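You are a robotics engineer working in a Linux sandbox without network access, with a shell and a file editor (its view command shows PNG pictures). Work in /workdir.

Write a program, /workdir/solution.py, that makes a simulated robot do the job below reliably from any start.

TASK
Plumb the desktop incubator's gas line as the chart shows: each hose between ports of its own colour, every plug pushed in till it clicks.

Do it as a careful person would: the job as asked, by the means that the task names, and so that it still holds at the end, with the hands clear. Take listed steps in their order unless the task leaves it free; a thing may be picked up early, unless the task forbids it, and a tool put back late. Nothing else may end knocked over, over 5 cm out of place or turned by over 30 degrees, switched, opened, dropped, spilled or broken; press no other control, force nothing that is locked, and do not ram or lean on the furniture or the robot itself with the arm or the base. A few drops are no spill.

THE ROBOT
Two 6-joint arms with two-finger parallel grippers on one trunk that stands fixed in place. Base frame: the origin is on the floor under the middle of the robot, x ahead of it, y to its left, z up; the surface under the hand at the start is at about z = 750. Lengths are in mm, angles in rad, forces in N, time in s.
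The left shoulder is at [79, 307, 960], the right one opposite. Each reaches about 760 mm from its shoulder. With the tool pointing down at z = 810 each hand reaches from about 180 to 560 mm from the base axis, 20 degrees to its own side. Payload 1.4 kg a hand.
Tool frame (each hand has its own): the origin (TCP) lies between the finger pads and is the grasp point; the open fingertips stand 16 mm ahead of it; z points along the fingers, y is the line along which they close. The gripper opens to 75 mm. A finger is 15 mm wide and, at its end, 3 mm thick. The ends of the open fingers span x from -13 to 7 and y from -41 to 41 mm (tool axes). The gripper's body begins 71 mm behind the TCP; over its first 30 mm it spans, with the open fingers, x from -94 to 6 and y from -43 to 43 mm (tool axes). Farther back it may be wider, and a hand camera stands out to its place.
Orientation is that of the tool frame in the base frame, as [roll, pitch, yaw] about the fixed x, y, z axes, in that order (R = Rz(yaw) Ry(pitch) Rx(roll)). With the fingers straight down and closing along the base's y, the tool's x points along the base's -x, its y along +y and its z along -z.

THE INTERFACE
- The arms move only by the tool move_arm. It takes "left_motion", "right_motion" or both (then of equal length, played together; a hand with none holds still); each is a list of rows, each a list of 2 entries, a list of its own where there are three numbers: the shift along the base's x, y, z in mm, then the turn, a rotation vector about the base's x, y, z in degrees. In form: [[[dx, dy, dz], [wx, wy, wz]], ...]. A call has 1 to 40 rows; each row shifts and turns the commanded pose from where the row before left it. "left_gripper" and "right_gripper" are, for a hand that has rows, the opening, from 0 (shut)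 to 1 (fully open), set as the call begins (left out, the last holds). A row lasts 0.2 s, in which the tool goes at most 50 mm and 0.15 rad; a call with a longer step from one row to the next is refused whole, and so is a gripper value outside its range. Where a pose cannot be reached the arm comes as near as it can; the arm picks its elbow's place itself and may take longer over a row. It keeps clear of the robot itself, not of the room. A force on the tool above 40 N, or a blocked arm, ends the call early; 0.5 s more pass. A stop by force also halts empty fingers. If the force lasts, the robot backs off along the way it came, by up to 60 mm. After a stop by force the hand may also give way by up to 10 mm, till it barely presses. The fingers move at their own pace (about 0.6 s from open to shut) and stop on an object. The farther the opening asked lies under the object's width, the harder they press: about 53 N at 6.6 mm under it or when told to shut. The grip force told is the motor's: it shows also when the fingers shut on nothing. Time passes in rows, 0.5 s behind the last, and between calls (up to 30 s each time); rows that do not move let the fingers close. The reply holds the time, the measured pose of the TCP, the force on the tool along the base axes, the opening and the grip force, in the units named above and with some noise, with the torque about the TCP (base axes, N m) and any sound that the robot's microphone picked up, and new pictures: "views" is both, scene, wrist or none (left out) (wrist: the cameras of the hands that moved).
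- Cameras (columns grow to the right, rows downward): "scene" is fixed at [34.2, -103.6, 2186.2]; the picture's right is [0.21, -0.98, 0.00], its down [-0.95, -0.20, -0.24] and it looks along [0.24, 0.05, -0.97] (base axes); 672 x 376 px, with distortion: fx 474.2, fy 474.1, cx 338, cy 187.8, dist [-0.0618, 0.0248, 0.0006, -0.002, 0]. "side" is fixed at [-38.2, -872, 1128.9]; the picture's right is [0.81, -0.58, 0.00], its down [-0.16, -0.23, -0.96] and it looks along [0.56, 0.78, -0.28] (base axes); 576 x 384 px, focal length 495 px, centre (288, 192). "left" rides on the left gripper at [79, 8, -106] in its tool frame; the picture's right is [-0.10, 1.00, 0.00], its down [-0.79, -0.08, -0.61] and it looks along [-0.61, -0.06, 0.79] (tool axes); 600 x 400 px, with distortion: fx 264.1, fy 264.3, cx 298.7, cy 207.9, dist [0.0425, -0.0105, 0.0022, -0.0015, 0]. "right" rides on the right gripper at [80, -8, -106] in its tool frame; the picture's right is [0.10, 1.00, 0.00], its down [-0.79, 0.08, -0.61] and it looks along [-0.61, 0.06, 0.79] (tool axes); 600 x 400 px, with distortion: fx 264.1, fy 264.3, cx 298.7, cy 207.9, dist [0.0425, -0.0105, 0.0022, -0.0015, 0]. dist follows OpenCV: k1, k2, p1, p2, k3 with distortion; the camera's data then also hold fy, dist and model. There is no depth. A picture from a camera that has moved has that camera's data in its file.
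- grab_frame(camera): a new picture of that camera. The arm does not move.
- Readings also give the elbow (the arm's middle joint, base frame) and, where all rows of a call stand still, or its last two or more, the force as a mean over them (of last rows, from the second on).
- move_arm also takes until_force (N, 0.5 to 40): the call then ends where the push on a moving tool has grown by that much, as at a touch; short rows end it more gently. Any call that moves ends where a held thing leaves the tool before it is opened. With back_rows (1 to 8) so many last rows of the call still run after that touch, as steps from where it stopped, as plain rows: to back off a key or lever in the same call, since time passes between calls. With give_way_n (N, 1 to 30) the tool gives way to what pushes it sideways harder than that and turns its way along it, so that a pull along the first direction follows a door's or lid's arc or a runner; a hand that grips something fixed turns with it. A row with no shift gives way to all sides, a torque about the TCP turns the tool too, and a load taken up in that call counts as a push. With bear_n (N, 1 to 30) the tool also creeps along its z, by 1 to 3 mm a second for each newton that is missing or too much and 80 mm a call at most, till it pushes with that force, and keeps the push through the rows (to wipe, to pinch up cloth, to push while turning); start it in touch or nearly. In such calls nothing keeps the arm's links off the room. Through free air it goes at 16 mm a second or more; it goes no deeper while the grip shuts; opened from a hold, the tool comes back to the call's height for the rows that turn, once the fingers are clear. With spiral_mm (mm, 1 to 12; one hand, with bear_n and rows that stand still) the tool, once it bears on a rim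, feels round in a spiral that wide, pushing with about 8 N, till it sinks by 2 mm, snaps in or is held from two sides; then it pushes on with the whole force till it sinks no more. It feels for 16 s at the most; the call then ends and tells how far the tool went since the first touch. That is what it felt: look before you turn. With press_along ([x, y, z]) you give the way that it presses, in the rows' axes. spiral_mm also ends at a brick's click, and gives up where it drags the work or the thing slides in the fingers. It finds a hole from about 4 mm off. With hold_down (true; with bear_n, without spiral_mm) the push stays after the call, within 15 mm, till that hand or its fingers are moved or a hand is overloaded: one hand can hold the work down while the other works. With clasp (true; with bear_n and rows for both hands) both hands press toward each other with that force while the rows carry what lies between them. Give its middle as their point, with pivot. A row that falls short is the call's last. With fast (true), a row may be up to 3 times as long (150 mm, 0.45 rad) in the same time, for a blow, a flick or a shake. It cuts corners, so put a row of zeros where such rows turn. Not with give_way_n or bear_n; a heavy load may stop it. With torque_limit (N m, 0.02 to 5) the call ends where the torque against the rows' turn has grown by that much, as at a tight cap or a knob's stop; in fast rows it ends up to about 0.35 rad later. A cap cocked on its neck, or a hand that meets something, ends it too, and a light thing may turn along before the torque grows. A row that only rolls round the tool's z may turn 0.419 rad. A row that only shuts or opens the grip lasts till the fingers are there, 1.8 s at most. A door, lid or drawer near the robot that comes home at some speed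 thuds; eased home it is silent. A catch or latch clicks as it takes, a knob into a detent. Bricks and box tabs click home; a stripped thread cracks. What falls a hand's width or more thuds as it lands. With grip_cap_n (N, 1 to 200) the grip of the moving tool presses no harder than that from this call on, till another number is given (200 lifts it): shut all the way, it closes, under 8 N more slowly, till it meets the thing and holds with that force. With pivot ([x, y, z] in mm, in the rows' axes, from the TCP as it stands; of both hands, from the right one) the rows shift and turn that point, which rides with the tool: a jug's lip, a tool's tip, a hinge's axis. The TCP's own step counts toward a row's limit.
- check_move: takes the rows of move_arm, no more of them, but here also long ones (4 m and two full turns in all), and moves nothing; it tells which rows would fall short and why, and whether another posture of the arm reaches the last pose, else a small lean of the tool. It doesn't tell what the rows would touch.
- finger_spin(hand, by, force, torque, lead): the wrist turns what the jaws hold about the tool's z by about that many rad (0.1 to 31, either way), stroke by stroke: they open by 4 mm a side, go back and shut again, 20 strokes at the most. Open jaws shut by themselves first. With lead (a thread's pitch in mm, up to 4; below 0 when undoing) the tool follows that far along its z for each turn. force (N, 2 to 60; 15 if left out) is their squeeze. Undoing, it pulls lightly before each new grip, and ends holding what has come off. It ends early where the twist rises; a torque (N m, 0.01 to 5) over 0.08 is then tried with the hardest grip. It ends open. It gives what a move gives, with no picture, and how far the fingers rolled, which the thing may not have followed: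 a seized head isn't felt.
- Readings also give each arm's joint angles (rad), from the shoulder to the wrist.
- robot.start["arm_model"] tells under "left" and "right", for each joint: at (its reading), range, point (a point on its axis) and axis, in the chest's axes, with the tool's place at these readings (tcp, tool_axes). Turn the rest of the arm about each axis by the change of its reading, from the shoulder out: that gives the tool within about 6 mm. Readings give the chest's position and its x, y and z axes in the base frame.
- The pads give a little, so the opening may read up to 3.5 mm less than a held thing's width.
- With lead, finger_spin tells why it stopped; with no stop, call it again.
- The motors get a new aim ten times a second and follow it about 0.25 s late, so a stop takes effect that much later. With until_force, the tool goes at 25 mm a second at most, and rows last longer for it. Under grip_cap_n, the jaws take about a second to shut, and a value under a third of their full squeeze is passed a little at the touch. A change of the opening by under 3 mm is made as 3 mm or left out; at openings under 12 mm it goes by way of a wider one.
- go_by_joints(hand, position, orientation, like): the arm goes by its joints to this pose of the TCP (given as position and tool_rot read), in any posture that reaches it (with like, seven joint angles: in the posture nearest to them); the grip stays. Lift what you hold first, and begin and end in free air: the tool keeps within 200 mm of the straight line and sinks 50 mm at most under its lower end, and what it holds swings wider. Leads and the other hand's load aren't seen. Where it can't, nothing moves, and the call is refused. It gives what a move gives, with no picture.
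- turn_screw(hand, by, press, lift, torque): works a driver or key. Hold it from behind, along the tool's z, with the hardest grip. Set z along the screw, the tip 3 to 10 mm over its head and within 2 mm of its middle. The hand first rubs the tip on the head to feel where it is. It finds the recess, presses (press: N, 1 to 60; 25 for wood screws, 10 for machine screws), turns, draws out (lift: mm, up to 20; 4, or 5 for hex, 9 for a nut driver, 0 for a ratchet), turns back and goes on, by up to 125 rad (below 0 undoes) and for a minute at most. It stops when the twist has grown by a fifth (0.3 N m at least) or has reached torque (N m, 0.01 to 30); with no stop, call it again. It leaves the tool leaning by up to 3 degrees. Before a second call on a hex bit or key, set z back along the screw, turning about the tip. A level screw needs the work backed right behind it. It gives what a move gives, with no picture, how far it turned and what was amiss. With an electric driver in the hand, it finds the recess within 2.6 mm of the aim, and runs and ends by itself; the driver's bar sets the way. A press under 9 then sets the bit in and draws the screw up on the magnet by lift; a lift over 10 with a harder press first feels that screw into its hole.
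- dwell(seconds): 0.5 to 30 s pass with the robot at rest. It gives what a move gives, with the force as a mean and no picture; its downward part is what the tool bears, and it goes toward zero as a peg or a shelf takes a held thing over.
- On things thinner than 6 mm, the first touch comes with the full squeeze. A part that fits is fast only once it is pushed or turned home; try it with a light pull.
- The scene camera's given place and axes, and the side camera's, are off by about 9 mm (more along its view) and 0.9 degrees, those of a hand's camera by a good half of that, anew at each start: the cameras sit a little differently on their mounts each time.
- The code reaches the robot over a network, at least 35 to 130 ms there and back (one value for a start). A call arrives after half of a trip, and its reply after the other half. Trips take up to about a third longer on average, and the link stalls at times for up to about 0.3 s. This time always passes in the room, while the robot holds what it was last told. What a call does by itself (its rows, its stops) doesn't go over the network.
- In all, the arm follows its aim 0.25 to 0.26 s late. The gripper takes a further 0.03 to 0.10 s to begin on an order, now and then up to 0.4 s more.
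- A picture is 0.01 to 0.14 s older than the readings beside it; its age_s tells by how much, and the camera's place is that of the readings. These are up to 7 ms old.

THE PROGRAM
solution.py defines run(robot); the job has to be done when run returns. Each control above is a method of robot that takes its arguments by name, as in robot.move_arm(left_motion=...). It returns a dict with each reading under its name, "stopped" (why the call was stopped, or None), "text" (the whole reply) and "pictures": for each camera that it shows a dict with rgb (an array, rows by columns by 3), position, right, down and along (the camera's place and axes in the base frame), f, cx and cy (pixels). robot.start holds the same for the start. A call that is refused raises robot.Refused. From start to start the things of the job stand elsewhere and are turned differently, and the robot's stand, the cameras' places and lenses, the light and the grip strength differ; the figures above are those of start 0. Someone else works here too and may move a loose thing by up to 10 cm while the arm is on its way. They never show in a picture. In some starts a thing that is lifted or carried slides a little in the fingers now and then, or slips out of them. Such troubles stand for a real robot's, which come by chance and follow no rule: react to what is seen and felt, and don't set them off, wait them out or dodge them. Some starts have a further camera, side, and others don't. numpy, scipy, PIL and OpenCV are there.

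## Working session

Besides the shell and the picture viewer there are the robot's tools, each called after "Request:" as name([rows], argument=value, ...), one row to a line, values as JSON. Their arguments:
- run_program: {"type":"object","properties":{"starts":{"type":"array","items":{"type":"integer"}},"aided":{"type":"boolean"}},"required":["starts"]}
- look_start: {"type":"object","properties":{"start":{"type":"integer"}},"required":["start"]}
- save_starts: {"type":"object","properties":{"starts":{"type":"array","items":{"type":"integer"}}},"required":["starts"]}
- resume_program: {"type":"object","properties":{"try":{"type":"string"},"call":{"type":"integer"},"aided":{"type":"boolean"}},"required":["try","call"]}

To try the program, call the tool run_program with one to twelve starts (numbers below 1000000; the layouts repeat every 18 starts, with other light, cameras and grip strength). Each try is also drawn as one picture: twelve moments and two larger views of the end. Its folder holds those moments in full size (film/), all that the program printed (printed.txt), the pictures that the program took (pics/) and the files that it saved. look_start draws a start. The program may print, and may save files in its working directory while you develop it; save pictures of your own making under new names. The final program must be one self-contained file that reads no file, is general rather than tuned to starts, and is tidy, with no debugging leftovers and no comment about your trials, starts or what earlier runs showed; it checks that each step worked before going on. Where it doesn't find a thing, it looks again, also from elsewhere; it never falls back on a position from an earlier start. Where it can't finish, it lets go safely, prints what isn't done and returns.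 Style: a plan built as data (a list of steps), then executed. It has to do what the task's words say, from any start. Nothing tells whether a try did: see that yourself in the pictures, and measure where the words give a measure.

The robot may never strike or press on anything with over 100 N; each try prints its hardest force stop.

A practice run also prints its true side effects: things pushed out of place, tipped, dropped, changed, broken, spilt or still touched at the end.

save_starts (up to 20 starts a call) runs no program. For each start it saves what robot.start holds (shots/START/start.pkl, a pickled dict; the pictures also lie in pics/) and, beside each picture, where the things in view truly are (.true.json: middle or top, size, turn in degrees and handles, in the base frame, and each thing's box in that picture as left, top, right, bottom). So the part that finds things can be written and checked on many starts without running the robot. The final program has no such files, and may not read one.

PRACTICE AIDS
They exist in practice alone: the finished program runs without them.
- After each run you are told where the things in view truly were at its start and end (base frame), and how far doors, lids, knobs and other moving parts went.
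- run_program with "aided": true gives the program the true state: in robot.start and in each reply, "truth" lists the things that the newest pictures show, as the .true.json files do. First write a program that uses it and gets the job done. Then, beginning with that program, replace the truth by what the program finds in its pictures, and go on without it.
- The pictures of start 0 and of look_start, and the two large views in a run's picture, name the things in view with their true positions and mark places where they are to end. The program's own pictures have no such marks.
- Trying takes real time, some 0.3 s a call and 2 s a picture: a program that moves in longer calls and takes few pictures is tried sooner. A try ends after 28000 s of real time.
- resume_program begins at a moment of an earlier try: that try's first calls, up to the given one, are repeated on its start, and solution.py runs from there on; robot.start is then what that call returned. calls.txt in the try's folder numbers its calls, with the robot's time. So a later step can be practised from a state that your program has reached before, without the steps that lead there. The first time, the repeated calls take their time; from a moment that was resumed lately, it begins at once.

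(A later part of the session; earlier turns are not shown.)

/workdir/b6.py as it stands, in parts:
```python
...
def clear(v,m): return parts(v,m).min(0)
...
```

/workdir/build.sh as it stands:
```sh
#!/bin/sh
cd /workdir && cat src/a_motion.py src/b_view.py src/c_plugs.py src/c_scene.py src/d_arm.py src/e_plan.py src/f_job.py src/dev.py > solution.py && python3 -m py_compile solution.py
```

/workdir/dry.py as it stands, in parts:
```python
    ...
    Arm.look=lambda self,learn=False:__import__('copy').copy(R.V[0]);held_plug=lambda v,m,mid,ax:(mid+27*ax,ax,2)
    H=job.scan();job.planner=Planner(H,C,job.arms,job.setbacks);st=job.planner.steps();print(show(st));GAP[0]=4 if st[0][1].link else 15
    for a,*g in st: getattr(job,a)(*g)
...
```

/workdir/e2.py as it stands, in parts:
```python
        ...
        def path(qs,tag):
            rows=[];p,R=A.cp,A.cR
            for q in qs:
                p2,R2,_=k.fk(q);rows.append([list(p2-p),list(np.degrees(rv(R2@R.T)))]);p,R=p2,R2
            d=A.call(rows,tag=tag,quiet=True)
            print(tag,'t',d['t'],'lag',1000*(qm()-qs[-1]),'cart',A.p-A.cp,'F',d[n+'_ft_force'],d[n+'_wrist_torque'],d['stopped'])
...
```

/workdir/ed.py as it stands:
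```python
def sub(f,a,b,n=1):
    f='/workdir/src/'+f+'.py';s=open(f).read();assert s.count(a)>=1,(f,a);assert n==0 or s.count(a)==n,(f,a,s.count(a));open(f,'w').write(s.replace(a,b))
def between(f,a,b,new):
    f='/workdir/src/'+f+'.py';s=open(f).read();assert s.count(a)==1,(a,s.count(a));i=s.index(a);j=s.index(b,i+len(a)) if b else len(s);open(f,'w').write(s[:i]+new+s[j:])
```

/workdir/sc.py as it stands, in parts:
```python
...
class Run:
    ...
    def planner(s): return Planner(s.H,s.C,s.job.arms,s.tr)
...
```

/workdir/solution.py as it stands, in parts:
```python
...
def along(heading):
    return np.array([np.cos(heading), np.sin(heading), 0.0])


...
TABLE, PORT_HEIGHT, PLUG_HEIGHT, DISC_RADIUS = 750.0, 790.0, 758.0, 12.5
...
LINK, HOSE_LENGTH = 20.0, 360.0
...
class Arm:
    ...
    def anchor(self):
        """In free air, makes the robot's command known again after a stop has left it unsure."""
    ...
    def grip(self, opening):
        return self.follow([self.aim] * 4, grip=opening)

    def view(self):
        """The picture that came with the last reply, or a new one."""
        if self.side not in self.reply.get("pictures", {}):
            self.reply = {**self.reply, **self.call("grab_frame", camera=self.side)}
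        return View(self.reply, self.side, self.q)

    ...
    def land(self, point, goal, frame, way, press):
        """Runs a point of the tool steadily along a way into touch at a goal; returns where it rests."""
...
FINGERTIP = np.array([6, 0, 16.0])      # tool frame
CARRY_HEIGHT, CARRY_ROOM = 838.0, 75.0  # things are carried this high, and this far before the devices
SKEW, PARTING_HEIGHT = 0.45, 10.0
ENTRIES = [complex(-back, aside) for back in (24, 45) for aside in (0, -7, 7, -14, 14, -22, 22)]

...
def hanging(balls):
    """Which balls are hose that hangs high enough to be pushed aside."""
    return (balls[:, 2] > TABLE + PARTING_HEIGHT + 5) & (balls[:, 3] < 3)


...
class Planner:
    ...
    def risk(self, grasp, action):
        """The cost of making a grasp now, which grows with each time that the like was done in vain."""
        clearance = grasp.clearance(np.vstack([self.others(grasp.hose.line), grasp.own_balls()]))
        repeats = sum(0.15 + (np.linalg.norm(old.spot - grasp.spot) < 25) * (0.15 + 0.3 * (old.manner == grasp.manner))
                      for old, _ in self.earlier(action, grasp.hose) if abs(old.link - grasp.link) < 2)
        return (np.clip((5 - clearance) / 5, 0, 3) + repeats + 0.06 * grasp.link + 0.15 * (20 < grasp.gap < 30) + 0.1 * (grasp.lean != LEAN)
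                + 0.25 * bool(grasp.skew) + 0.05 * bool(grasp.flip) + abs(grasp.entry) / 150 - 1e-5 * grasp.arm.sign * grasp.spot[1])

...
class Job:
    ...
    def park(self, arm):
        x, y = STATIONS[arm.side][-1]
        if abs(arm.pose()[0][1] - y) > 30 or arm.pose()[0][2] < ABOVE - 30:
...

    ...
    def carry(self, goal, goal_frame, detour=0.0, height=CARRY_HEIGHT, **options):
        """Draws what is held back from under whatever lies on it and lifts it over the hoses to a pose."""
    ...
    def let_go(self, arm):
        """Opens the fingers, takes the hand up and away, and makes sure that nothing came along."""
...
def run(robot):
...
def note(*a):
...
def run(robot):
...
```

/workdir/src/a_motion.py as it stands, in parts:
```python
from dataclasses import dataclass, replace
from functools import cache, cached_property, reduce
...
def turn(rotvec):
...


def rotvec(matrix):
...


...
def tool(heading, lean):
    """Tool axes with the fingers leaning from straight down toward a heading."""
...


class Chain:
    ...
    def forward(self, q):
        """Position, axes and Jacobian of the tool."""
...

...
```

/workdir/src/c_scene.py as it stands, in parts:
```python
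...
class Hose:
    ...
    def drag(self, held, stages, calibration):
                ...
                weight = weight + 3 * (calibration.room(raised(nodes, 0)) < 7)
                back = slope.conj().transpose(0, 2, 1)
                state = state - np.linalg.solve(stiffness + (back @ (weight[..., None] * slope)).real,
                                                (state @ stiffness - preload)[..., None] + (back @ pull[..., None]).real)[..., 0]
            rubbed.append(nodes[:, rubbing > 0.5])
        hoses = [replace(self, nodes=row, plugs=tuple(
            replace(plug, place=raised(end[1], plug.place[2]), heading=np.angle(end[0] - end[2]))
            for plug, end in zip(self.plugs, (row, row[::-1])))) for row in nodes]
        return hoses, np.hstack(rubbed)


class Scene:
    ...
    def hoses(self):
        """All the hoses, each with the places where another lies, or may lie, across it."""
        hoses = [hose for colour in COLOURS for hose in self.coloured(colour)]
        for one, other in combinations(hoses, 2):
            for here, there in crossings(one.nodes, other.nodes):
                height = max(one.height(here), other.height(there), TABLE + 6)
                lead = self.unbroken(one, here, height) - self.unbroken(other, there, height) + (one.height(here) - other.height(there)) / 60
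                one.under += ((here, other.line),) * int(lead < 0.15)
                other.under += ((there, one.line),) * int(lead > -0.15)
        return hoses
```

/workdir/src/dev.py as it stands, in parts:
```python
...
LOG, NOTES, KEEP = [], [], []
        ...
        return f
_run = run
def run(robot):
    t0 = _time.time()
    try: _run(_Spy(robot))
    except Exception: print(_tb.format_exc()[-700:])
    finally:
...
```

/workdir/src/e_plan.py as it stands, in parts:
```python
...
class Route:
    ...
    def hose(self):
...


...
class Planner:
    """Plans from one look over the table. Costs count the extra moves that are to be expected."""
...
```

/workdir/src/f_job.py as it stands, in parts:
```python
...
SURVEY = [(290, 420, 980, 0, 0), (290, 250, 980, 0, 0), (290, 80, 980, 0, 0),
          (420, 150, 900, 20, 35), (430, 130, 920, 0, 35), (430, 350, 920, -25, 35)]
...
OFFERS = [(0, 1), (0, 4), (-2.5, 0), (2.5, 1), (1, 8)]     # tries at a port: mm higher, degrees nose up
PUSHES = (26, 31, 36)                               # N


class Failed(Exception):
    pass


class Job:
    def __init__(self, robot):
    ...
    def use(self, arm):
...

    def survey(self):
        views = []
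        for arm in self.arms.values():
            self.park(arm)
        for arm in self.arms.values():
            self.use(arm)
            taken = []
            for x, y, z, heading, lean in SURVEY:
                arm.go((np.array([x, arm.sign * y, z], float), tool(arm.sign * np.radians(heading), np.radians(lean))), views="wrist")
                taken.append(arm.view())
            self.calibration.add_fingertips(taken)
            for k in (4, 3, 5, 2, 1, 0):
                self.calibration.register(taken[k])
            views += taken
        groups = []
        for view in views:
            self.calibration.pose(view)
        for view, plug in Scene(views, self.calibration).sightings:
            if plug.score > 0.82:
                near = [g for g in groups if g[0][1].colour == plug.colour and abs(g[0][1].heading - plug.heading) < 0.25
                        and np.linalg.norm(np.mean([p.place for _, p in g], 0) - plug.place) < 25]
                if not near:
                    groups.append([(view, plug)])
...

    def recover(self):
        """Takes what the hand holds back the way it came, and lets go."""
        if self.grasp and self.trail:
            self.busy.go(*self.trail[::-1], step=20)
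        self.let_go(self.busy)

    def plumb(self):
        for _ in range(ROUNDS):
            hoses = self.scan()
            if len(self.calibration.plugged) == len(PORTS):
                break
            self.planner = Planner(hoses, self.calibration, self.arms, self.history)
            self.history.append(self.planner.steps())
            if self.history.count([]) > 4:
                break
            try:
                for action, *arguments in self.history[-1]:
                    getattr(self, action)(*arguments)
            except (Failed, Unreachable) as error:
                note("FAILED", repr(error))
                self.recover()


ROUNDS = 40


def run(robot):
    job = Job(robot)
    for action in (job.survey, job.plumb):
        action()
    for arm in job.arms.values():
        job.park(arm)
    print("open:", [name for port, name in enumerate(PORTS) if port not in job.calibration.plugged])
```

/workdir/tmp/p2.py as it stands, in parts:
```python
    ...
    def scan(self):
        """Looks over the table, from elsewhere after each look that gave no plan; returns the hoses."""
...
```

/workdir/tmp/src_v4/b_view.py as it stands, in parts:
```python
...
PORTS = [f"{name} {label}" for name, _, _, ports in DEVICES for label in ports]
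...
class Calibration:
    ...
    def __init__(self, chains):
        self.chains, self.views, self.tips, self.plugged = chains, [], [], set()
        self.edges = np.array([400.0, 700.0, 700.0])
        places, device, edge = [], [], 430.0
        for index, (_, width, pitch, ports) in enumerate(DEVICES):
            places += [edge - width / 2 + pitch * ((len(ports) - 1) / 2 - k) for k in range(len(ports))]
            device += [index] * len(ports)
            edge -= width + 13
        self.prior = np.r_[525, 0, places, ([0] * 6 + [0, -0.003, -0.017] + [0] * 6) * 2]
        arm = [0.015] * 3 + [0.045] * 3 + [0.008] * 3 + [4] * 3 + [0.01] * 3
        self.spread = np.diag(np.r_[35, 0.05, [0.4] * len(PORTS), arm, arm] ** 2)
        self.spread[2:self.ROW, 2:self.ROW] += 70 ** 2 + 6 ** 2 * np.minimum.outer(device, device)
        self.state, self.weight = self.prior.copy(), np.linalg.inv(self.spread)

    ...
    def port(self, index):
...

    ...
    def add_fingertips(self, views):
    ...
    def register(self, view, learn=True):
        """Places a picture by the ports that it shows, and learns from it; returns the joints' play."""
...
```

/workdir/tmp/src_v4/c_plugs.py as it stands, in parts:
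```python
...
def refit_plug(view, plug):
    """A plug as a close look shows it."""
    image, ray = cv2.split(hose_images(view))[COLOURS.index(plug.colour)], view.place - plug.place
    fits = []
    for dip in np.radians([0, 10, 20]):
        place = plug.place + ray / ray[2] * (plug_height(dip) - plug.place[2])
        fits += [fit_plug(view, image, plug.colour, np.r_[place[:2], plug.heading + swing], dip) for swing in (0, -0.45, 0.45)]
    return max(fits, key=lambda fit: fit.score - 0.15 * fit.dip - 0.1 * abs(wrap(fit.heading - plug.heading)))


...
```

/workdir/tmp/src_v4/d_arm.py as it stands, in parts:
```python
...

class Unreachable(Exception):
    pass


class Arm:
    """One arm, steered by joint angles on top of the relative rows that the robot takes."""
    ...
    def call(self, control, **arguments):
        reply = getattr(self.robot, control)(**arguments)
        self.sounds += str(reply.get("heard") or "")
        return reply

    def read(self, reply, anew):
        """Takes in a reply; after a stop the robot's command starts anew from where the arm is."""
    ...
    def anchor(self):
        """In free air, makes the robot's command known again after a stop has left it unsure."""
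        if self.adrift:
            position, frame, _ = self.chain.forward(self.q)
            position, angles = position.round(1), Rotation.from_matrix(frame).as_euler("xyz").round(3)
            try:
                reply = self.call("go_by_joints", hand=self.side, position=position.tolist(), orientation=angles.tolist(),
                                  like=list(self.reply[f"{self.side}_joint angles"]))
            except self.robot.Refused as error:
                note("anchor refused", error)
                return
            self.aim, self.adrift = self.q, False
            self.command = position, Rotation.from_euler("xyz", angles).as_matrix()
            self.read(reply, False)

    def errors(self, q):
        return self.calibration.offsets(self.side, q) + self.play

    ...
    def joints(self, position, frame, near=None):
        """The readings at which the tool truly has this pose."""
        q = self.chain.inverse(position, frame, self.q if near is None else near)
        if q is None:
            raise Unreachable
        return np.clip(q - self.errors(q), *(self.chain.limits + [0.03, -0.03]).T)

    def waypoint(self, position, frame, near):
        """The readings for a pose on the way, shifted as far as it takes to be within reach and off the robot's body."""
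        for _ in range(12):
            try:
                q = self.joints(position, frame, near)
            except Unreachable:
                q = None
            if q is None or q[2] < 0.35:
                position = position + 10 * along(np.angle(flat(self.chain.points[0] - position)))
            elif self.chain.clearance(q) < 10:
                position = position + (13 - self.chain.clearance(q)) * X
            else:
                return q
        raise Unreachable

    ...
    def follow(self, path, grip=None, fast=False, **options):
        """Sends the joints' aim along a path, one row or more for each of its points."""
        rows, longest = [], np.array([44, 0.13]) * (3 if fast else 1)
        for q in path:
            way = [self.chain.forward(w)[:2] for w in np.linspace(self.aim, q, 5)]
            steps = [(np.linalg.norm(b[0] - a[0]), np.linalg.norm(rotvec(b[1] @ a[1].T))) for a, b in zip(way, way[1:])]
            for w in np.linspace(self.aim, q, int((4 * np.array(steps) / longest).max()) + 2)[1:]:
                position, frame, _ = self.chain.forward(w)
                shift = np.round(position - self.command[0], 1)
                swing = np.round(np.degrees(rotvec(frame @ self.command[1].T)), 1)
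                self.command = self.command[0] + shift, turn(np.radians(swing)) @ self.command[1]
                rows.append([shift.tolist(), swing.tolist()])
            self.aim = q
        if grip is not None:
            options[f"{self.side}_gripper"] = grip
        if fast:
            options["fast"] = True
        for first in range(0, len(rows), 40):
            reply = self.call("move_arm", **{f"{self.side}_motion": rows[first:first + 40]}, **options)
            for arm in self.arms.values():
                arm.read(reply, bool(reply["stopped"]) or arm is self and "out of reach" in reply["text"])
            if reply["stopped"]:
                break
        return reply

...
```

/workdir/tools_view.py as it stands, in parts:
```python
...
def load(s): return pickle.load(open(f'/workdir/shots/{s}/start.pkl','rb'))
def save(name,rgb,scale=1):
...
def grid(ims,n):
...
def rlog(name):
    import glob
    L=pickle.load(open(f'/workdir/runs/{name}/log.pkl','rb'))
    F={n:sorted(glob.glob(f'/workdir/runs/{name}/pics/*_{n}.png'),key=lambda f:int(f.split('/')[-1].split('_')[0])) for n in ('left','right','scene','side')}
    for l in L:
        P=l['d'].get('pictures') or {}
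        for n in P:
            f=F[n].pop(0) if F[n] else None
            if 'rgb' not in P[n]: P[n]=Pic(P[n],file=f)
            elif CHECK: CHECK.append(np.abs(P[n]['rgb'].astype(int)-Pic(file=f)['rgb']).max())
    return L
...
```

```bash
cd /workdir && cat > rs.py <<'E'
# append resume states to solution.py: rs.py RUN:scan ...
import sys,pickle,subprocess
subprocess.run('./build.sh',check=True);D={}
for a in sys.argv[1:]:
    r,k=a.split(':');K=pickle.load(open(f'runs/{r}/keep.pkl','rb'))[int(k)];L=pickle.load(open(f'runs/{r}/log.pkl','rb'))
    D[L[K[0]-1]['d']['t']]=(K[2].tolist(),sorted(K[3]),K[5].tolist());print(r,'call',K[0]-1,L[K[0]-1]['d']['t'])
open('solution.py','a').write(f'''
_D={D!r}
def _survey(self):
    state, plugged, edges = _D[min(_D, key=lambda t: abs(t - self.robot.start['t']))]
    C = self.calibration; C.state = np.array(state); C.prior = C.state.copy(); C.plugged = set(plugged); C.edges = np.minimum(edges, [305, 700, 700])
    C.spread = np.eye(len(state)) * 1e-9; C.weight = np.eye(len(state)) * 1e9
    for arm in self.arms.values():
        arm.adrift = True; arm.anchor(); self.park(arm)
Job.survey = _survey
ROUNDS = 8
''')
E
sed -i 's/job.setbacks/job.history/' dry.py; python3 dry.py 024_start35 18 22 25 && python3 rs.py 024_start35:22 024_start25:18 024_start29:7 024_start35:18; grep -E "^ *(428|360)\b" runs/024_start35/calls.txt | cut -c1-80
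```

```text
[('take', ('right', [404.0, 81.0], 51, 4, 32, 20, '', '', (-24-7j))), ('lay', ('right', [371.0, -29.0], 6, 4, 32, 20, '', '', ''), 838.0)]
[('take', ('left', [439.0, 79.0], 21, 0, 32, 31, '', '', (-24+0j))), ('seat', 4, 0.0)]
[('take', ('left', [448.0, -1.0], -5, 0, 32, 38, '', -0.45, (-24+0j))), ('seat', 4, 0.0)]
calls 104 rows 847 []
024_start35 call 428 1322.5
024_start25 call 378 1161.1
024_start29 call 164 482.6
024_start35 call 360 1103.4
360 1103.4 s move_arm
428 1322.5 s move_arm
```

Request:
resume_program(try="024_start35", call=360)

```text
start 35: the program ran to its end; ended at 1654 s after 156 calls; force stops 0; side effects: none; picture: runs/025_start35/film.png
truly, at the start (base frame, mm): black gas hose middle [294.0, 436.0, 753.0]; black hose plug middle [409.0, 441.0, 758.0], turned -102.0 degrees; black hose plug middle [397.0, 383.0, 758.0], turned -102.0 degrees; black gas hose middle [257.0, 61.0, 757.0]; black hose plug middle [339.0, 143.0, 758.0], turned -60.0 degrees; black hose plug middle [368.0, 92.0, 759.0], turned -61.0 degrees; yellow gas hose middle [297.0, 263.0, 753.0]; yellow hose plug middle [416.0, 255.0, 758.0], turned -108.0 degrees; yellow hose plug middle [397.0, 198.0, 758.0], turned -108.0 degrees; blue gas hose middle [271.0, 35.0, 753.0]; blue hose plug middle [395.0, 33.0, 758.0], turned -104.0 degrees; blue hose plug middle [369.0, -22.0, 758.0], turned -101.0 degrees; green gas hose middle [253.0, -80.0, 753.0]; green hose plug middle [364.0, -111.0, 758.0], turned -121.0 degrees; green hose plug middle [334.0, -163.0, 758.0], turned -121.0 degrees; blue gas hose middle [342.0, -363.0, 753.0]
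truly, at the end (base frame, mm): black gas hose middle [375.0, 367.0, 769.0]; black hose plug middle [484.0, 405.0, 789.0], turned -90.0 degrees; black hose plug middle [485.0, 328.0, 789.0], turned -89.0 degrees; black gas hose middle [375.0, 241.0, 770.0]; black hose plug middle [486.0, 272.0, 789.0], turned -89.0 degrees; black hose plug middle [485.0, 210.0, 789.0], turned -90.0 degrees; yellow gas hose middle [328.0, -5.0, 758.0]; yellow hose plug middle [432.0, 60.0, 758.0], turned -74.0 degrees; yellow hose plug middle [426.0, 21.0, 761.0], turned -45.0 degrees; blue gas hose middle [385.0, 13.0, 771.0]; blue hose plug middle [485.0, 116.0, 790.0], turned -86.0 degrees; blue hose plug middle [486.0, -73.0, 790.0], turned -91.0 degrees; green gas hose middle [394.0, -54.0, 774.0]; green hose plug middle [486.0, 70.0, 790.0], turned -89.0 degrees; green hose plug middle [486.0, -179.0, 790.0], turned -91.0 degrees; blue gas hose middle [385.0, -221.0, 775.0]
open: ['splitter TEST', 'gas check IN']
real 790 cpu 211 MB 224
```

```bash
cd /workdir && python3 nn.py 025_start35 -v; python3 sc.py 025_start35
```

```text
   hoses {black: [3, 3], yellow: [7], blue: [4, 2], green: [2, 3]} 1.0
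   order 7:1.3
   costs [(seat, 2.1), (lay, 0.91)]
[12] yellow left [445.6 139.6] 62 link 4.0 entry (-24-14j) part [-2.6 1.4 -5.4] d[-4 1 2] g0.0 X(hold)
   hoses {black: [3, 3], yellow: [5], blue: [3, 2], green: [2, 3]} 1.0
   order 7:1.1
   costs [(seat, 1.01), (lay, 0.94)]
[31] yellow left [474.4 139.4] 6 link 7.0 d[-4 1 -0 ] g2.4 LAY [454. -19.1] -26 h150
   hoses {black: [3, 3], yellow: [6], blue: [4, 2], green: [2, 3]} 1.0
   order 7:1.8
   costs [(seat, 1.34), (lay, 1.17)]
[48] yellow left [432.6 113.2] 36 link 4.0 entry (-24+7j) part [-2.1 -1. 0.1] d[-5 1 4 ] X("in way")
   hoses {black: [3, 3], yellow: [6], blue: [3, 2], green: [2, 3]} 1.0
   order 7:1.0
   costs [(seat, 0.17)]
[66] yellow left [425.6 114.8] 48 entry (-24+7j) pre0.96 part [-2.8 0.7 0.9] d[-8 7 0] d[-2 2 0] d[-0 0 0] g0.0 X(hold)
   hoses {black: [3, 3], yellow: [15], blue: [3, 2], green: [2, 3]} 1.0
   order 7:4.4
   costs [(lay, 1.64)]
[87] yellow left [465.2 90. ] 28 link 5 lean 0.0 entry (-24-14j) part [0.9 -2.9 0.5] d[2 4 2] d[1 -1 2] g4.0 LAY [428.4 -32.9] -18 h105 X(held back)
   hoses {black: [3, 3], yellow: [17], blue: [4, 2], green: [2, 3]} 1.0
   order 7+100:3.5
   costs [(seat, 2.01), (lay, 1.65)]
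[109] yellow right [461. 86.3] 37 link 4.0 entry (-24-14j) part [-0.2 0.4 0.7] d[-10 -0 2] d[-2 2 2] g0.0 X(hold)
   hoses {black: [7, 9], yellow: [9], blue: [6, 7], green: [5, 15]} 1.0
   order 7-50:3.3
   costs [(seat, 2.72), (lay, 1.52)]
[128] yellow left [469.8 111.1] 27 link 6.0 d[-3 0 -0] g3.6 LAY [445.8 -27. ] 19 h132
   hoses {black: [4, 5], yellow: [5], blue: [5, 2], green: [2, 3]} 1.0
   order 4:0.4
   costs [(seat, 0.17)]
[144] yellow left [411.8 74.2] 34 entry (-24+7j) pre1.0 part [-1.3 -1.7 0.4] d[-1 1 2] g0.0 X(hold)
```

View /workdir/tmp/a.png

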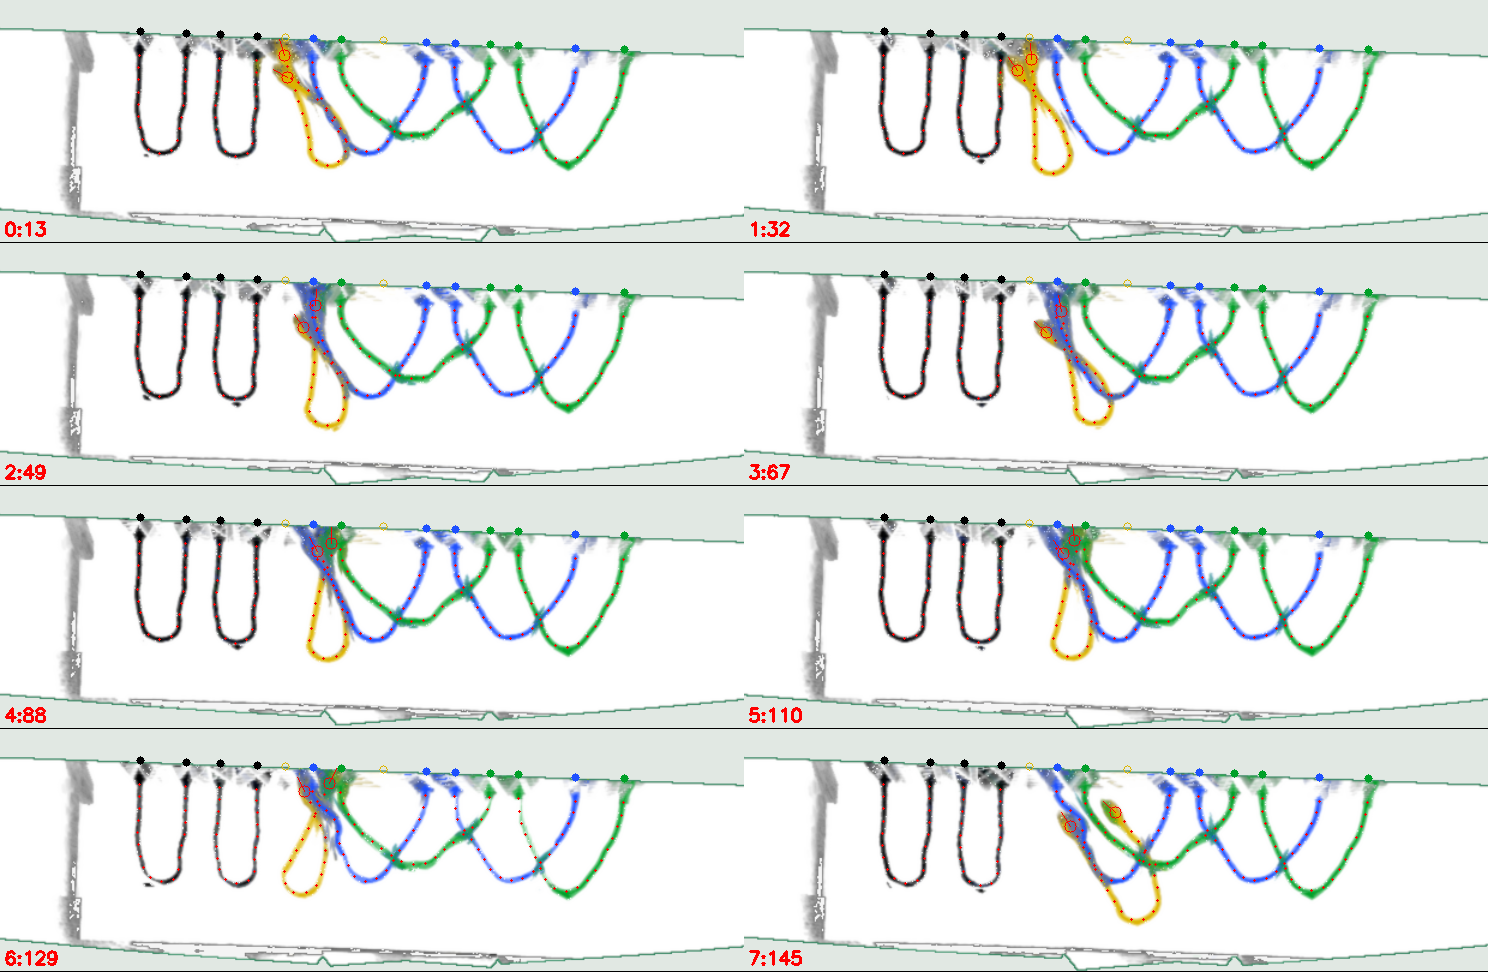

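```bash
cd /workdir && cat > wv.py <<'E'
# wrist close-ups: wv.py RUN from to ... (all pictures in these call ranges)
from tools_view import *
L=rlog(sys.argv[1]);a=[int(x) for x in sys.argv[2:]];ims=[]
for lo,hi in zip(a[::2],a[1::2]):
    for i in range(lo,hi+1):
        for n,p in (L[i]['d'].get('pictures') or {}).items():
            im=cv2.resize(p['rgb'][90:330,170:430],None,fx=1.4,fy=1.4,interpolation=cv2.INTER_CUBIC);cv2.putText(im,f'{i}{n[0]}',(4,20),0,.7,(255,0,0),2);ims.append(im)
save('tmp/a.png',grid(ims,4))
E
python3 wv.py 025_start35 13 18 67 72 88 93 145 150
```

```text
(no output)
```

View /workdir/tmp/a.png

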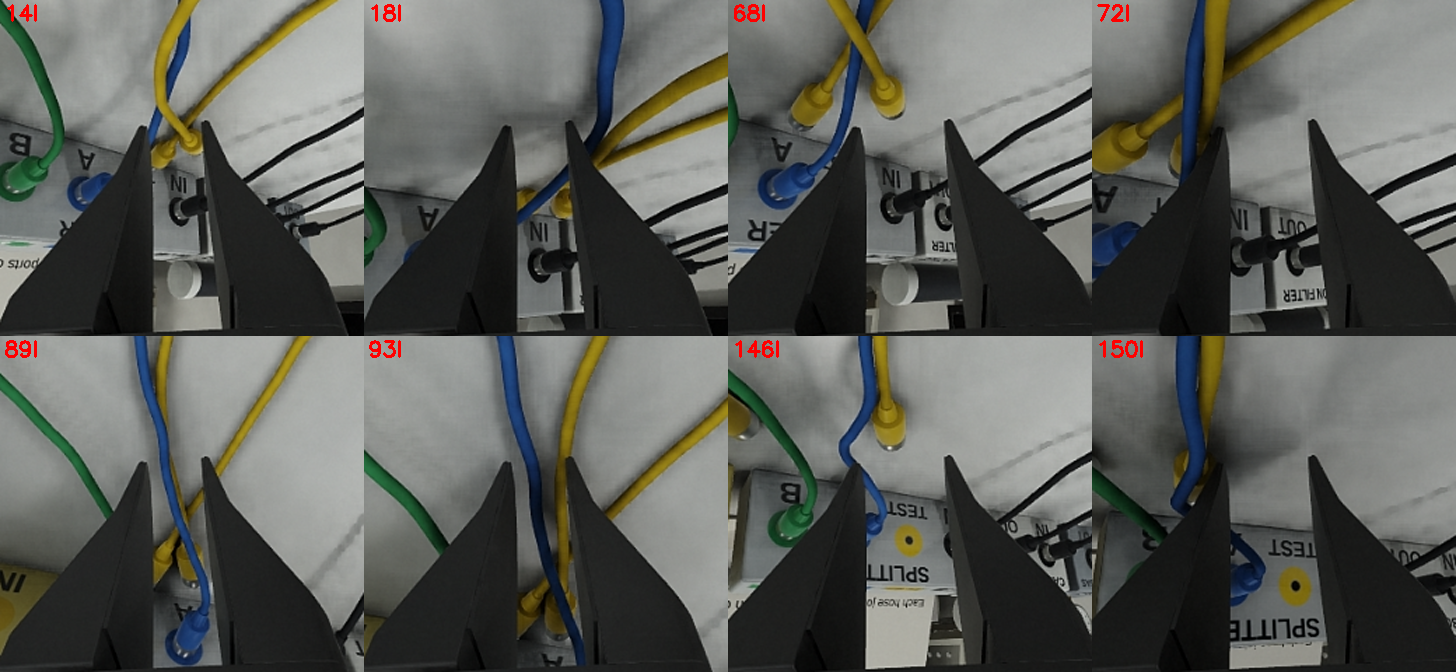

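```bash
cd /workdir && cat > tmp/p3.py <<'E'
import sys; sys.path.insert(0,'/workdir')
from ed import *
P='e_plan'
sub(P,'SKEW, PARTING_HEIGHT = 0.45, 10.0','SKEW, PARTING_HEIGHT = 0.45, 20.0')
sub(P,'for back in (24, 45) for aside in (0, -7, 7, -14, 14, -22, 22)]','for back in (8, 22) for aside in (0, -7, 7, -14, 14)]')
sub(P,'TABLE + PARTING_HEIGHT + 5)','TABLE + PARTING_HEIGHT + 7)')
sub(P,'+ abs(grasp.entry) / 150 -','+ 0.15 * bool(grasp.entry) + abs(grasp.entry) / 120\n                -')
open('/workdir/tmp/laydev.py','w').write('''
def _lay(self, grasp, height):
    note("LAY", (grasp.spot + LINK * max(0, grasp.link - 0.5) * along(grasp.heading))[:2], round(np.degrees(grasp.heading)), f"h{height - TABLE:.0f}" * int(height > CARRY_HEIGHT))
    go = grasp.arm.go
    def stepwise(*poses, **k):
        for p in poses: go(p, **k, views="wrist")
    grasp.arm.go = stepwise
    try: self.carry(grasp.spot - grasp.frame @ FINGERTIP + 22 * Z, grasp.frame, height=height)
    finally: del grasp.arm.go
    grasp.arm.land(FINGERTIP, grasp.spot + 2 * Z * bool(grasp.link), grasp.frame, -16 * Z, -1.0 * Z)
    grasp.arm.view(); grasp.arm.grip(.42); grasp.arm.view()
    self.let_go(grasp.arm); grasp.arm.view()
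Job.lay = _lay
''')
E
python3 tmp/p3.py && python3 rs.py 024_start35:22 024_start25:18 024_start29:7 024_start35:18 && cat tmp/laydev.py >> solution.py
```

```text
024_start35 call 428 1322.5
024_start25 call 378 1161.1
024_start29 call 164 482.6
024_start35 call 360 1103.4
```

Request:
resume_program(try="024_start35", call=360)

```text
start 35: the program ran to its end; ended at 1322 s after 82 calls; force stops 0; side effects: none; picture: runs/026_start35/film.png
truly, at the start (base frame, mm): black gas hose middle [294.0, 436.0, 753.0]; black hose plug middle [409.0, 441.0, 758.0], turned -102.0 degrees; black hose plug middle [397.0, 383.0, 758.0], turned -102.0 degrees; black gas hose middle [257.0, 61.0, 757.0]; black hose plug middle [339.0, 143.0, 758.0], turned -60.0 degrees; black hose plug middle [368.0, 92.0, 759.0], turned -61.0 degrees; yellow gas hose middle [297.0, 263.0, 753.0]; yellow hose plug middle [416.0, 255.0, 758.0], turned -108.0 degrees; yellow hose plug middle [397.0, 198.0, 758.0], turned -108.0 degrees; blue gas hose middle [271.0, 35.0, 753.0]; blue hose plug middle [395.0, 33.0, 758.0], turned -104.0 degrees; blue hose plug middle [369.0, -22.0, 758.0], turned -101.0 degrees; green gas hose middle [253.0, -80.0, 753.0]; green hose plug middle [364.0, -111.0, 758.0], turned -121.0 degrees; green hose plug middle [334.0, -163.0, 758.0], turned -121.0 degrees; blue gas hose middle [342.0, -363.0, 753.0]
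truly, at the end (base frame, mm): black gas hose middle [375.0, 367.0, 769.0]; black hose plug middle [484.0, 405.0, 789.0], turned -90.0 degrees; black hose plug middle [485.0, 328.0, 789.0], turned -89.0 degrees; black gas hose middle [375.0, 241.0, 770.0]; black hose plug middle [486.0, 272.0, 789.0], turned -89.0 degrees; black hose plug middle [485.0, 210.0, 789.0], turned -90.0 degrees; yellow gas hose middle [378.0, 75.0, 772.0]; yellow hose plug middle [486.0, 163.0, 790.0], turned -89.0 degrees; yellow hose plug middle [486.0, 0.0, 790.0], turned -90.0 degrees; blue gas hose middle [380.0, 22.0, 771.0]; blue hose plug middle [486.0, 117.0, 790.0], turned -89.0 degrees; blue hose plug middle [486.0, -73.0, 790.0], turned -91.0 degrees; green gas hose middle [394.0, -53.0, 774.0]; green hose plug middle [486.0, 70.0, 790.0], turned -89.0 degrees; green hose plug middle [486.0, -179.0, 790.0], turned -91.0 degrees; blue gas hose middle [385.0, -221.0, 776.0]
open: []
real 285 cpu 41 MB 218
```

```bash
cd /workdir && python3 nn.py 026_start35
```

```text
[12] yellow left [482.6 145.6] 18 lean 37 pre0.78 d[-2 0 -0] g14.4 SEAT sTEST L37 l P26 P31*
[31] yellow left [435.8 204.3] 69 link 6.0 d[-4 3 0] d[1 0 0] g2.4 LAY [430.5 -24.3] -34 h127
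[57] yellow right [438.6 -12. ] -38 pre0.97 d[-2 -0 1] d[-1 0 1] g14.4 SEAT gas check IN L40?1.32 l l P26 P31 P36 L43 l P26*
```

```bash
cd /workdir && python3 wv.py 026_start35 17 18 32 48 62 70; grep stand runs/026_start35/notes.txt
```

```text
[17]   stand 4 14.0 [-0.   0.  -0.2] lean 37 2.01
[62]   stand 7 14.4 [-2.1  0.  -1.1] lean 40 1.32
[68]   stand 4 14.4 [-4.1  0.5 -0.2] lean 43 1.67
```

View /workdir/tmp/a.png

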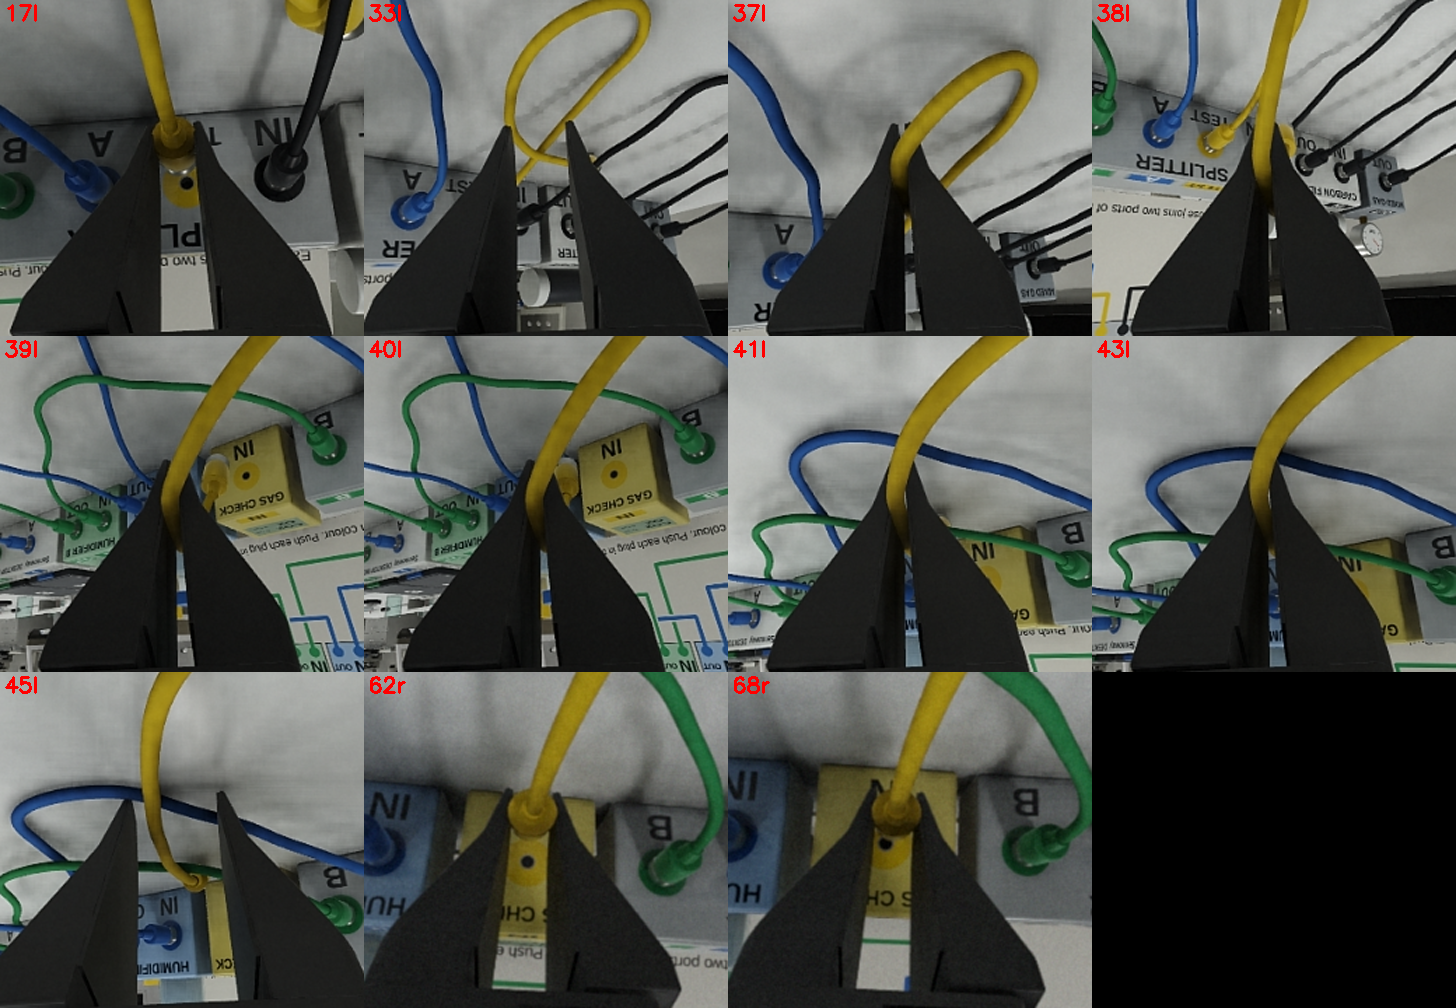

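```bash
cd /workdir && cat > tmp/p4.py <<'E'
import sys; sys.path.insert(0,'/workdir')
from ed import *
J='f_job'
between(J,'    def survey(self):','        groups = []','''    def find_ports(self, shift):
        """Looks at the devices from the survey's poses, shifted; returns the pictures if they show the whole row."""
        views = []
        self.calibration.reset()
        for arm in self.arms.values():
            self.use(arm)
            taken = []
            for x, y, z, heading, lean in SURVEY:
                arm.go((np.array([x, arm.sign * y, z]) + shift, tool(arm.sign * np.radians(heading), np.radians(lean))), grip=1.0, views="wrist")
                taken.append(arm.view())
            self.calibration.add_fingertips(taken)
            for k in (4, 3, 5, 2, 1, 0):
                self.calibration.register(taken[k])
            note("  ports", [len(view.seen) for view in taken])
            if sum(len(view.seen) >= 3 for view in taken) < 3:
                return None
            views += taken
        return views if len({port for view in views for port in view.seen}) >= len(PORTS) - 1 else None

    def survey(self):
        """Finds the ports, the table's edges and the errors of the arms' readings."""
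        views = next(filter(None, map(self.find_ports, (0 * X, 25 * (Z - X - Y), 25 * (Z + Y)))), None)
        if not views:
            raise Failed("the devices' ports are not to be seen")
''')
between(J,'    def recover(self):',None,'''    def recover(self):
        """Takes what the hand holds back the way it came, and lets go."""
        with suppress(Failed):
            if self.grasp and self.trail:
                self.busy.go(*self.trail[::-1], step=20)
        with suppress(Failed):
            self.let_go(self.busy)

    def plumb(self):
        """Looks, plans and acts, round by round, till the pictures show every port plugged."""
        for _ in range(ROUNDS):
            hoses = self.scan()
            if len(self.calibration.plugged) == len(PORTS):
                return
            self.planner = Planner(hoses, self.calibration, self.arms, self.history)
            steps = self.planner.steps()
            self.history.append(steps)
            if self.history.count([]) > 4:
                raise Failed("no hose that is left can be found and reached")
            if not self.execute(steps):
                self.recover()
        raise Failed("too many tries were in vain")

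    def withdraw(self):
        for arm in sorted(self.arms.values(), key=lambda arm: arm is not self.busy):
            self.park(arm)

    def execute(self, steps):
        """Runs steps till one fails; returns whether all of them worked."""
        for action, *arguments in steps:
            try:
                getattr(self, action)(*arguments)
            except Failed as error:
                note("FAILED", repr(error))
                print(f"{action} failed: {error}")
                return False
        return True


PLAN = [("withdraw",), ("survey",), ("plumb",), ("withdraw",)]


def run(robot):
    job = Job(robot)
    if not job.execute(PLAN):
        job.execute(PLAN[-1:])
    missing = [name for port, name in enumerate(PORTS) if port not in job.calibration.plugged]
    print(f"Not done: no plug in {', '.join(missing)}." if missing else "Every plug has clicked into its port.")
''')
sub(J,'''class Failed(Exception):
    pass


''','')
sub(J,'''PUSHES = (26, 31, 36)                               # N
''','''PUSHES = (26, 31, 36)                               # N
ROUNDS = 70
''')
sub('d_arm','''class Unreachable(Exception):
    pass
''','''class Failed(Exception):
    """A step did not work."""
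''')
sub('d_arm','except Unreachable:','except Failed:')
sub('d_arm','raise Unreachable','raise Failed("a pose is out of reach")',0)
sub('d_arm','''        reply = getattr(self.robot, control)(**arguments)
''','''        try:
            reply = getattr(self.robot, control)(**arguments)
        except self.robot.Refused as error:
            raise Failed(f"the robot refused: {error}") from error
''')
between('d_arm','            try:\n                reply = self.call("go_by_joints"','    def errors','''            with suppress(Failed):
                reply = self.call("go_by_joints", hand=self.side, position=position.tolist(), orientation=angles.tolist(),
                                  like=list(self.reply[f"{self.side}_joint angles"]))
                self.aim, self.adrift = self.q, False
                self.command = position, Rotation.from_euler("xyz", angles).as_matrix()
                self.read(reply, False)

''')
between('d_arm','        rows, longest = [], np.array([44','            for arm in self.arms.values():','''        rows, states, command, longest = [], [], self.command, np.array([44, 0.13]) * (3 if fast else 1)
        for before, q in zip([self.aim, *path], path):
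            way = [self.chain.forward(w)[:2] for w in np.linspace(before, q, 5)]
            steps = [(np.linalg.norm(b[0] - a[0]), np.linalg.norm(rotvec(b[1] @ a[1].T))) for a, b in zip(way, way[1:])]
            for aim in np.linspace(before, q, int((4 * np.array(steps) / longest).max()) + 2)[1:]:
                position, frame, _ = self.chain.forward(aim)
                shift = np.round(position - command[0], 1)
                swing = np.round(np.degrees(rotvec(frame @ command[1].T)), 1)
                command = command[0] + shift, turn(np.radians(swing)) @ command[1]
                rows.append([shift.tolist(), swing.tolist()])
                states.append((aim, command))
        if grip is not None:
            options[f"{self.side}_gripper"] = grip
        if fast:
            options["fast"] = True
        for first in range(0, len(rows), 40):
            reply = self.call("move_arm", **{f"{self.side}_motion": rows[first:first + 40]}, **options)
            self.aim, self.command = states[:first + 40][-1]
''')
sub('a_motion','from dataclasses import','from contextlib import suppress\nfrom dataclasses import')
sub('b_view','''        self.chains, self.views, self.tips, self.plugged = chains, [], [], set()
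        self.edges''','''        self.chains = chains
        self.reset()

    def reset(self):
        self.views, self.tips, self.plugged = [], [], set()
        self.edges''')
sub('c_plugs','fit.score - 0.15 * fit.dip -','fit.score - 0.2 * abs(fit.dip - plug.dip) -')
between('c_scene','                one.under += (','        return hoses','''                for hose, at, line, margin in ((one, here, other.line, lead), (other, there, one.line, -lead)):
                    plug, links = (hose.plugs[0], at) if at < 11 else (hose.plugs[1], 22 - at)
                    if margin < 0.15:
                        hose.under += ((at, line),)
                    else:
                        plug.dip = max(plug.dip, np.arctan2(height - TABLE - 6, LINK * links))
''')
sub('dev','''_run = run
''','''_run = run
_print = print
def print(*a):
    if ' failed: ' not in str(a[0]): _print(*a)
''')
E
python3 tmp/p4.py && ./build.sh && python3 dry.py 024_start35 18 22 25 && cat > sv.py <<'E'
# replay the survey of logged runs through the current code
exec(open('sc.py').read().split("if __name__")[0])
for name in sys.argv[1:]:
    R=Run(name);P=[l['d'] for l in R.L[1:] if l['d'].get('pictures')];job=R.job
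    def go(self,*a,**k):
        if k.get('views'): d=P.pop(0);assert self.side in d['pictures'];self.read(d,False)
    Arm.go=go;Arm.anchor=lambda s:None;NOTES.clear();job.survey();print(name,R.K[0][5],' '.join(n[5:] for n in NOTES))
E
python3 sv.py $(ls runs | grep -E '^02[34]')
```

```text
[('take', ('left', [417.0, 97.0], 51, 3, 32, 20, '', '', (-8+7j))), ('lay', ('left', [405.0, -24.0], 11, 3, 32, 20, '', '', ''), 838.0)]
[('take', ('left', [439.0, 79.0], 21, 0, 32, 31, '', '', (-8+0j))), ('seat', 4, 0.0)]
[('take', ('left', [448.0, -1.0], -5, 0, 32, 38, '', -0.45, (-8+0j))), ('seat', 4, 0.0)]
calls 106 rows 870 []
023_start12 [306. 542. 700.]   ports [3, 5, 4, 9, 11, 7]   ports [1, 4, 4, 6, 9, 4] survey 14 [553.5  -0.  442.8] [308. 542. 700.]
023_start15 [306. 452. 700.]   ports [1, 3, 4, 8, 9, 5]   ports [3, 2, 2, 7, 9, 6] survey 14 [542.6  -0.  352.3] [306. 452. 700.]
023_start2 [310. 488. 696.]   ports [3, 5, 5, 8, 10, 7]   ports [1, 3, 4, 7, 9, 4] survey 14 [553.8  -0.  451.5] [310. 486. 700.]
023_start4 [306. 612. 636.]   ports [4, 4, 4, 9, 11, 7]   ports [1, 3, 4, 6, 7, 3] survey 14 [536.1   0.  511.5] [306. 610. 636.]
023_start6 [312. 538. 700.]   ports [3, 5, 5, 9, 10, 6]   ports [1, 3, 3, 7, 9, 4] survey 14 [559.4  -0.  439.9] [312. 538. 700.]
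023_start7 [310. 604. 640.]   ports [4, 4, 4, 9, 11, 7]   ports [1, 3, 4, 6, 7, 3] survey 14 [546.2   0.  505.9] [312. 604. 646.]
023_start8 [306. 452. 700.]   ports [2, 4, 5, 8, 9, 4]   ports [2, 4, 4, 8, 10, 6] survey 14 [541.8  -0.  353.8] [308. 452. 700.]
023_start9 [306. 554. 692.]   ports [3, 5, 3, 9, 10, 7]   ports [1, 3, 4, 7, 9, 4] survey 14 [548.2  -0.  456.3] [306. 554. 696.]
024_start18 [302. 454. 700.]   ports [1, 4, 4, 8, 9, 4]   ports [2, 5, 4, 7, 9, 5] survey 14 [510.8   0.  356.9] [304. 454. 700.]
024_start19 [310. 504. 700.]   ports [2, 5, 4, 9, 10, 6]   ports [2, 3, 4, 8, 10, 5] survey 14 [541.9  -0.  403.9] [312. 504. 700.]
024_start25 [310. 606. 642.]   ports [4, 4, 4, 10, 11, 8]   ports [1, 3, 4, 6, 8, 3] survey 14 [547.7   0.  507.6] [310. 606. 644.]
024_start29 [302. 458. 700.]   ports [1, 3, 4, 7, 9, 4]   ports [2, 5, 4, 7, 8, 5] survey 14 [504.8   0.  357.2] [302. 456. 700.]
024_start31 [306. 518. 700.]   ports [3, 5, 4, 8, 10, 6]   ports [2, 3, 5, 8, 9, 5] survey 14 [540.3   0.  418.2] [306. 518. 700.]
024_start32 [312. 542. 700.]   ports [3, 4, 4, 9, 11, 7]   ports [1, 2, 4, 7, 9, 4] survey 14 [538.3  -0.  442.5] [312. 542. 700.]
024_start34 [302. 538. 700.]   ports [2, 5, 3, 8, 9, 6]   ports [1, 3, 4, 6, 8, 4] survey 14 [507.6  -0.  439.2] [302. 538. 700.]
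024_start35 [400. 482. 700.]   ports [3, 5, 3, 8, 9, 5]   ports [2, 3, 0, 6, 8, 5] survey 14 [507.6  -0.  385. ] [302. 482. 700.]
```

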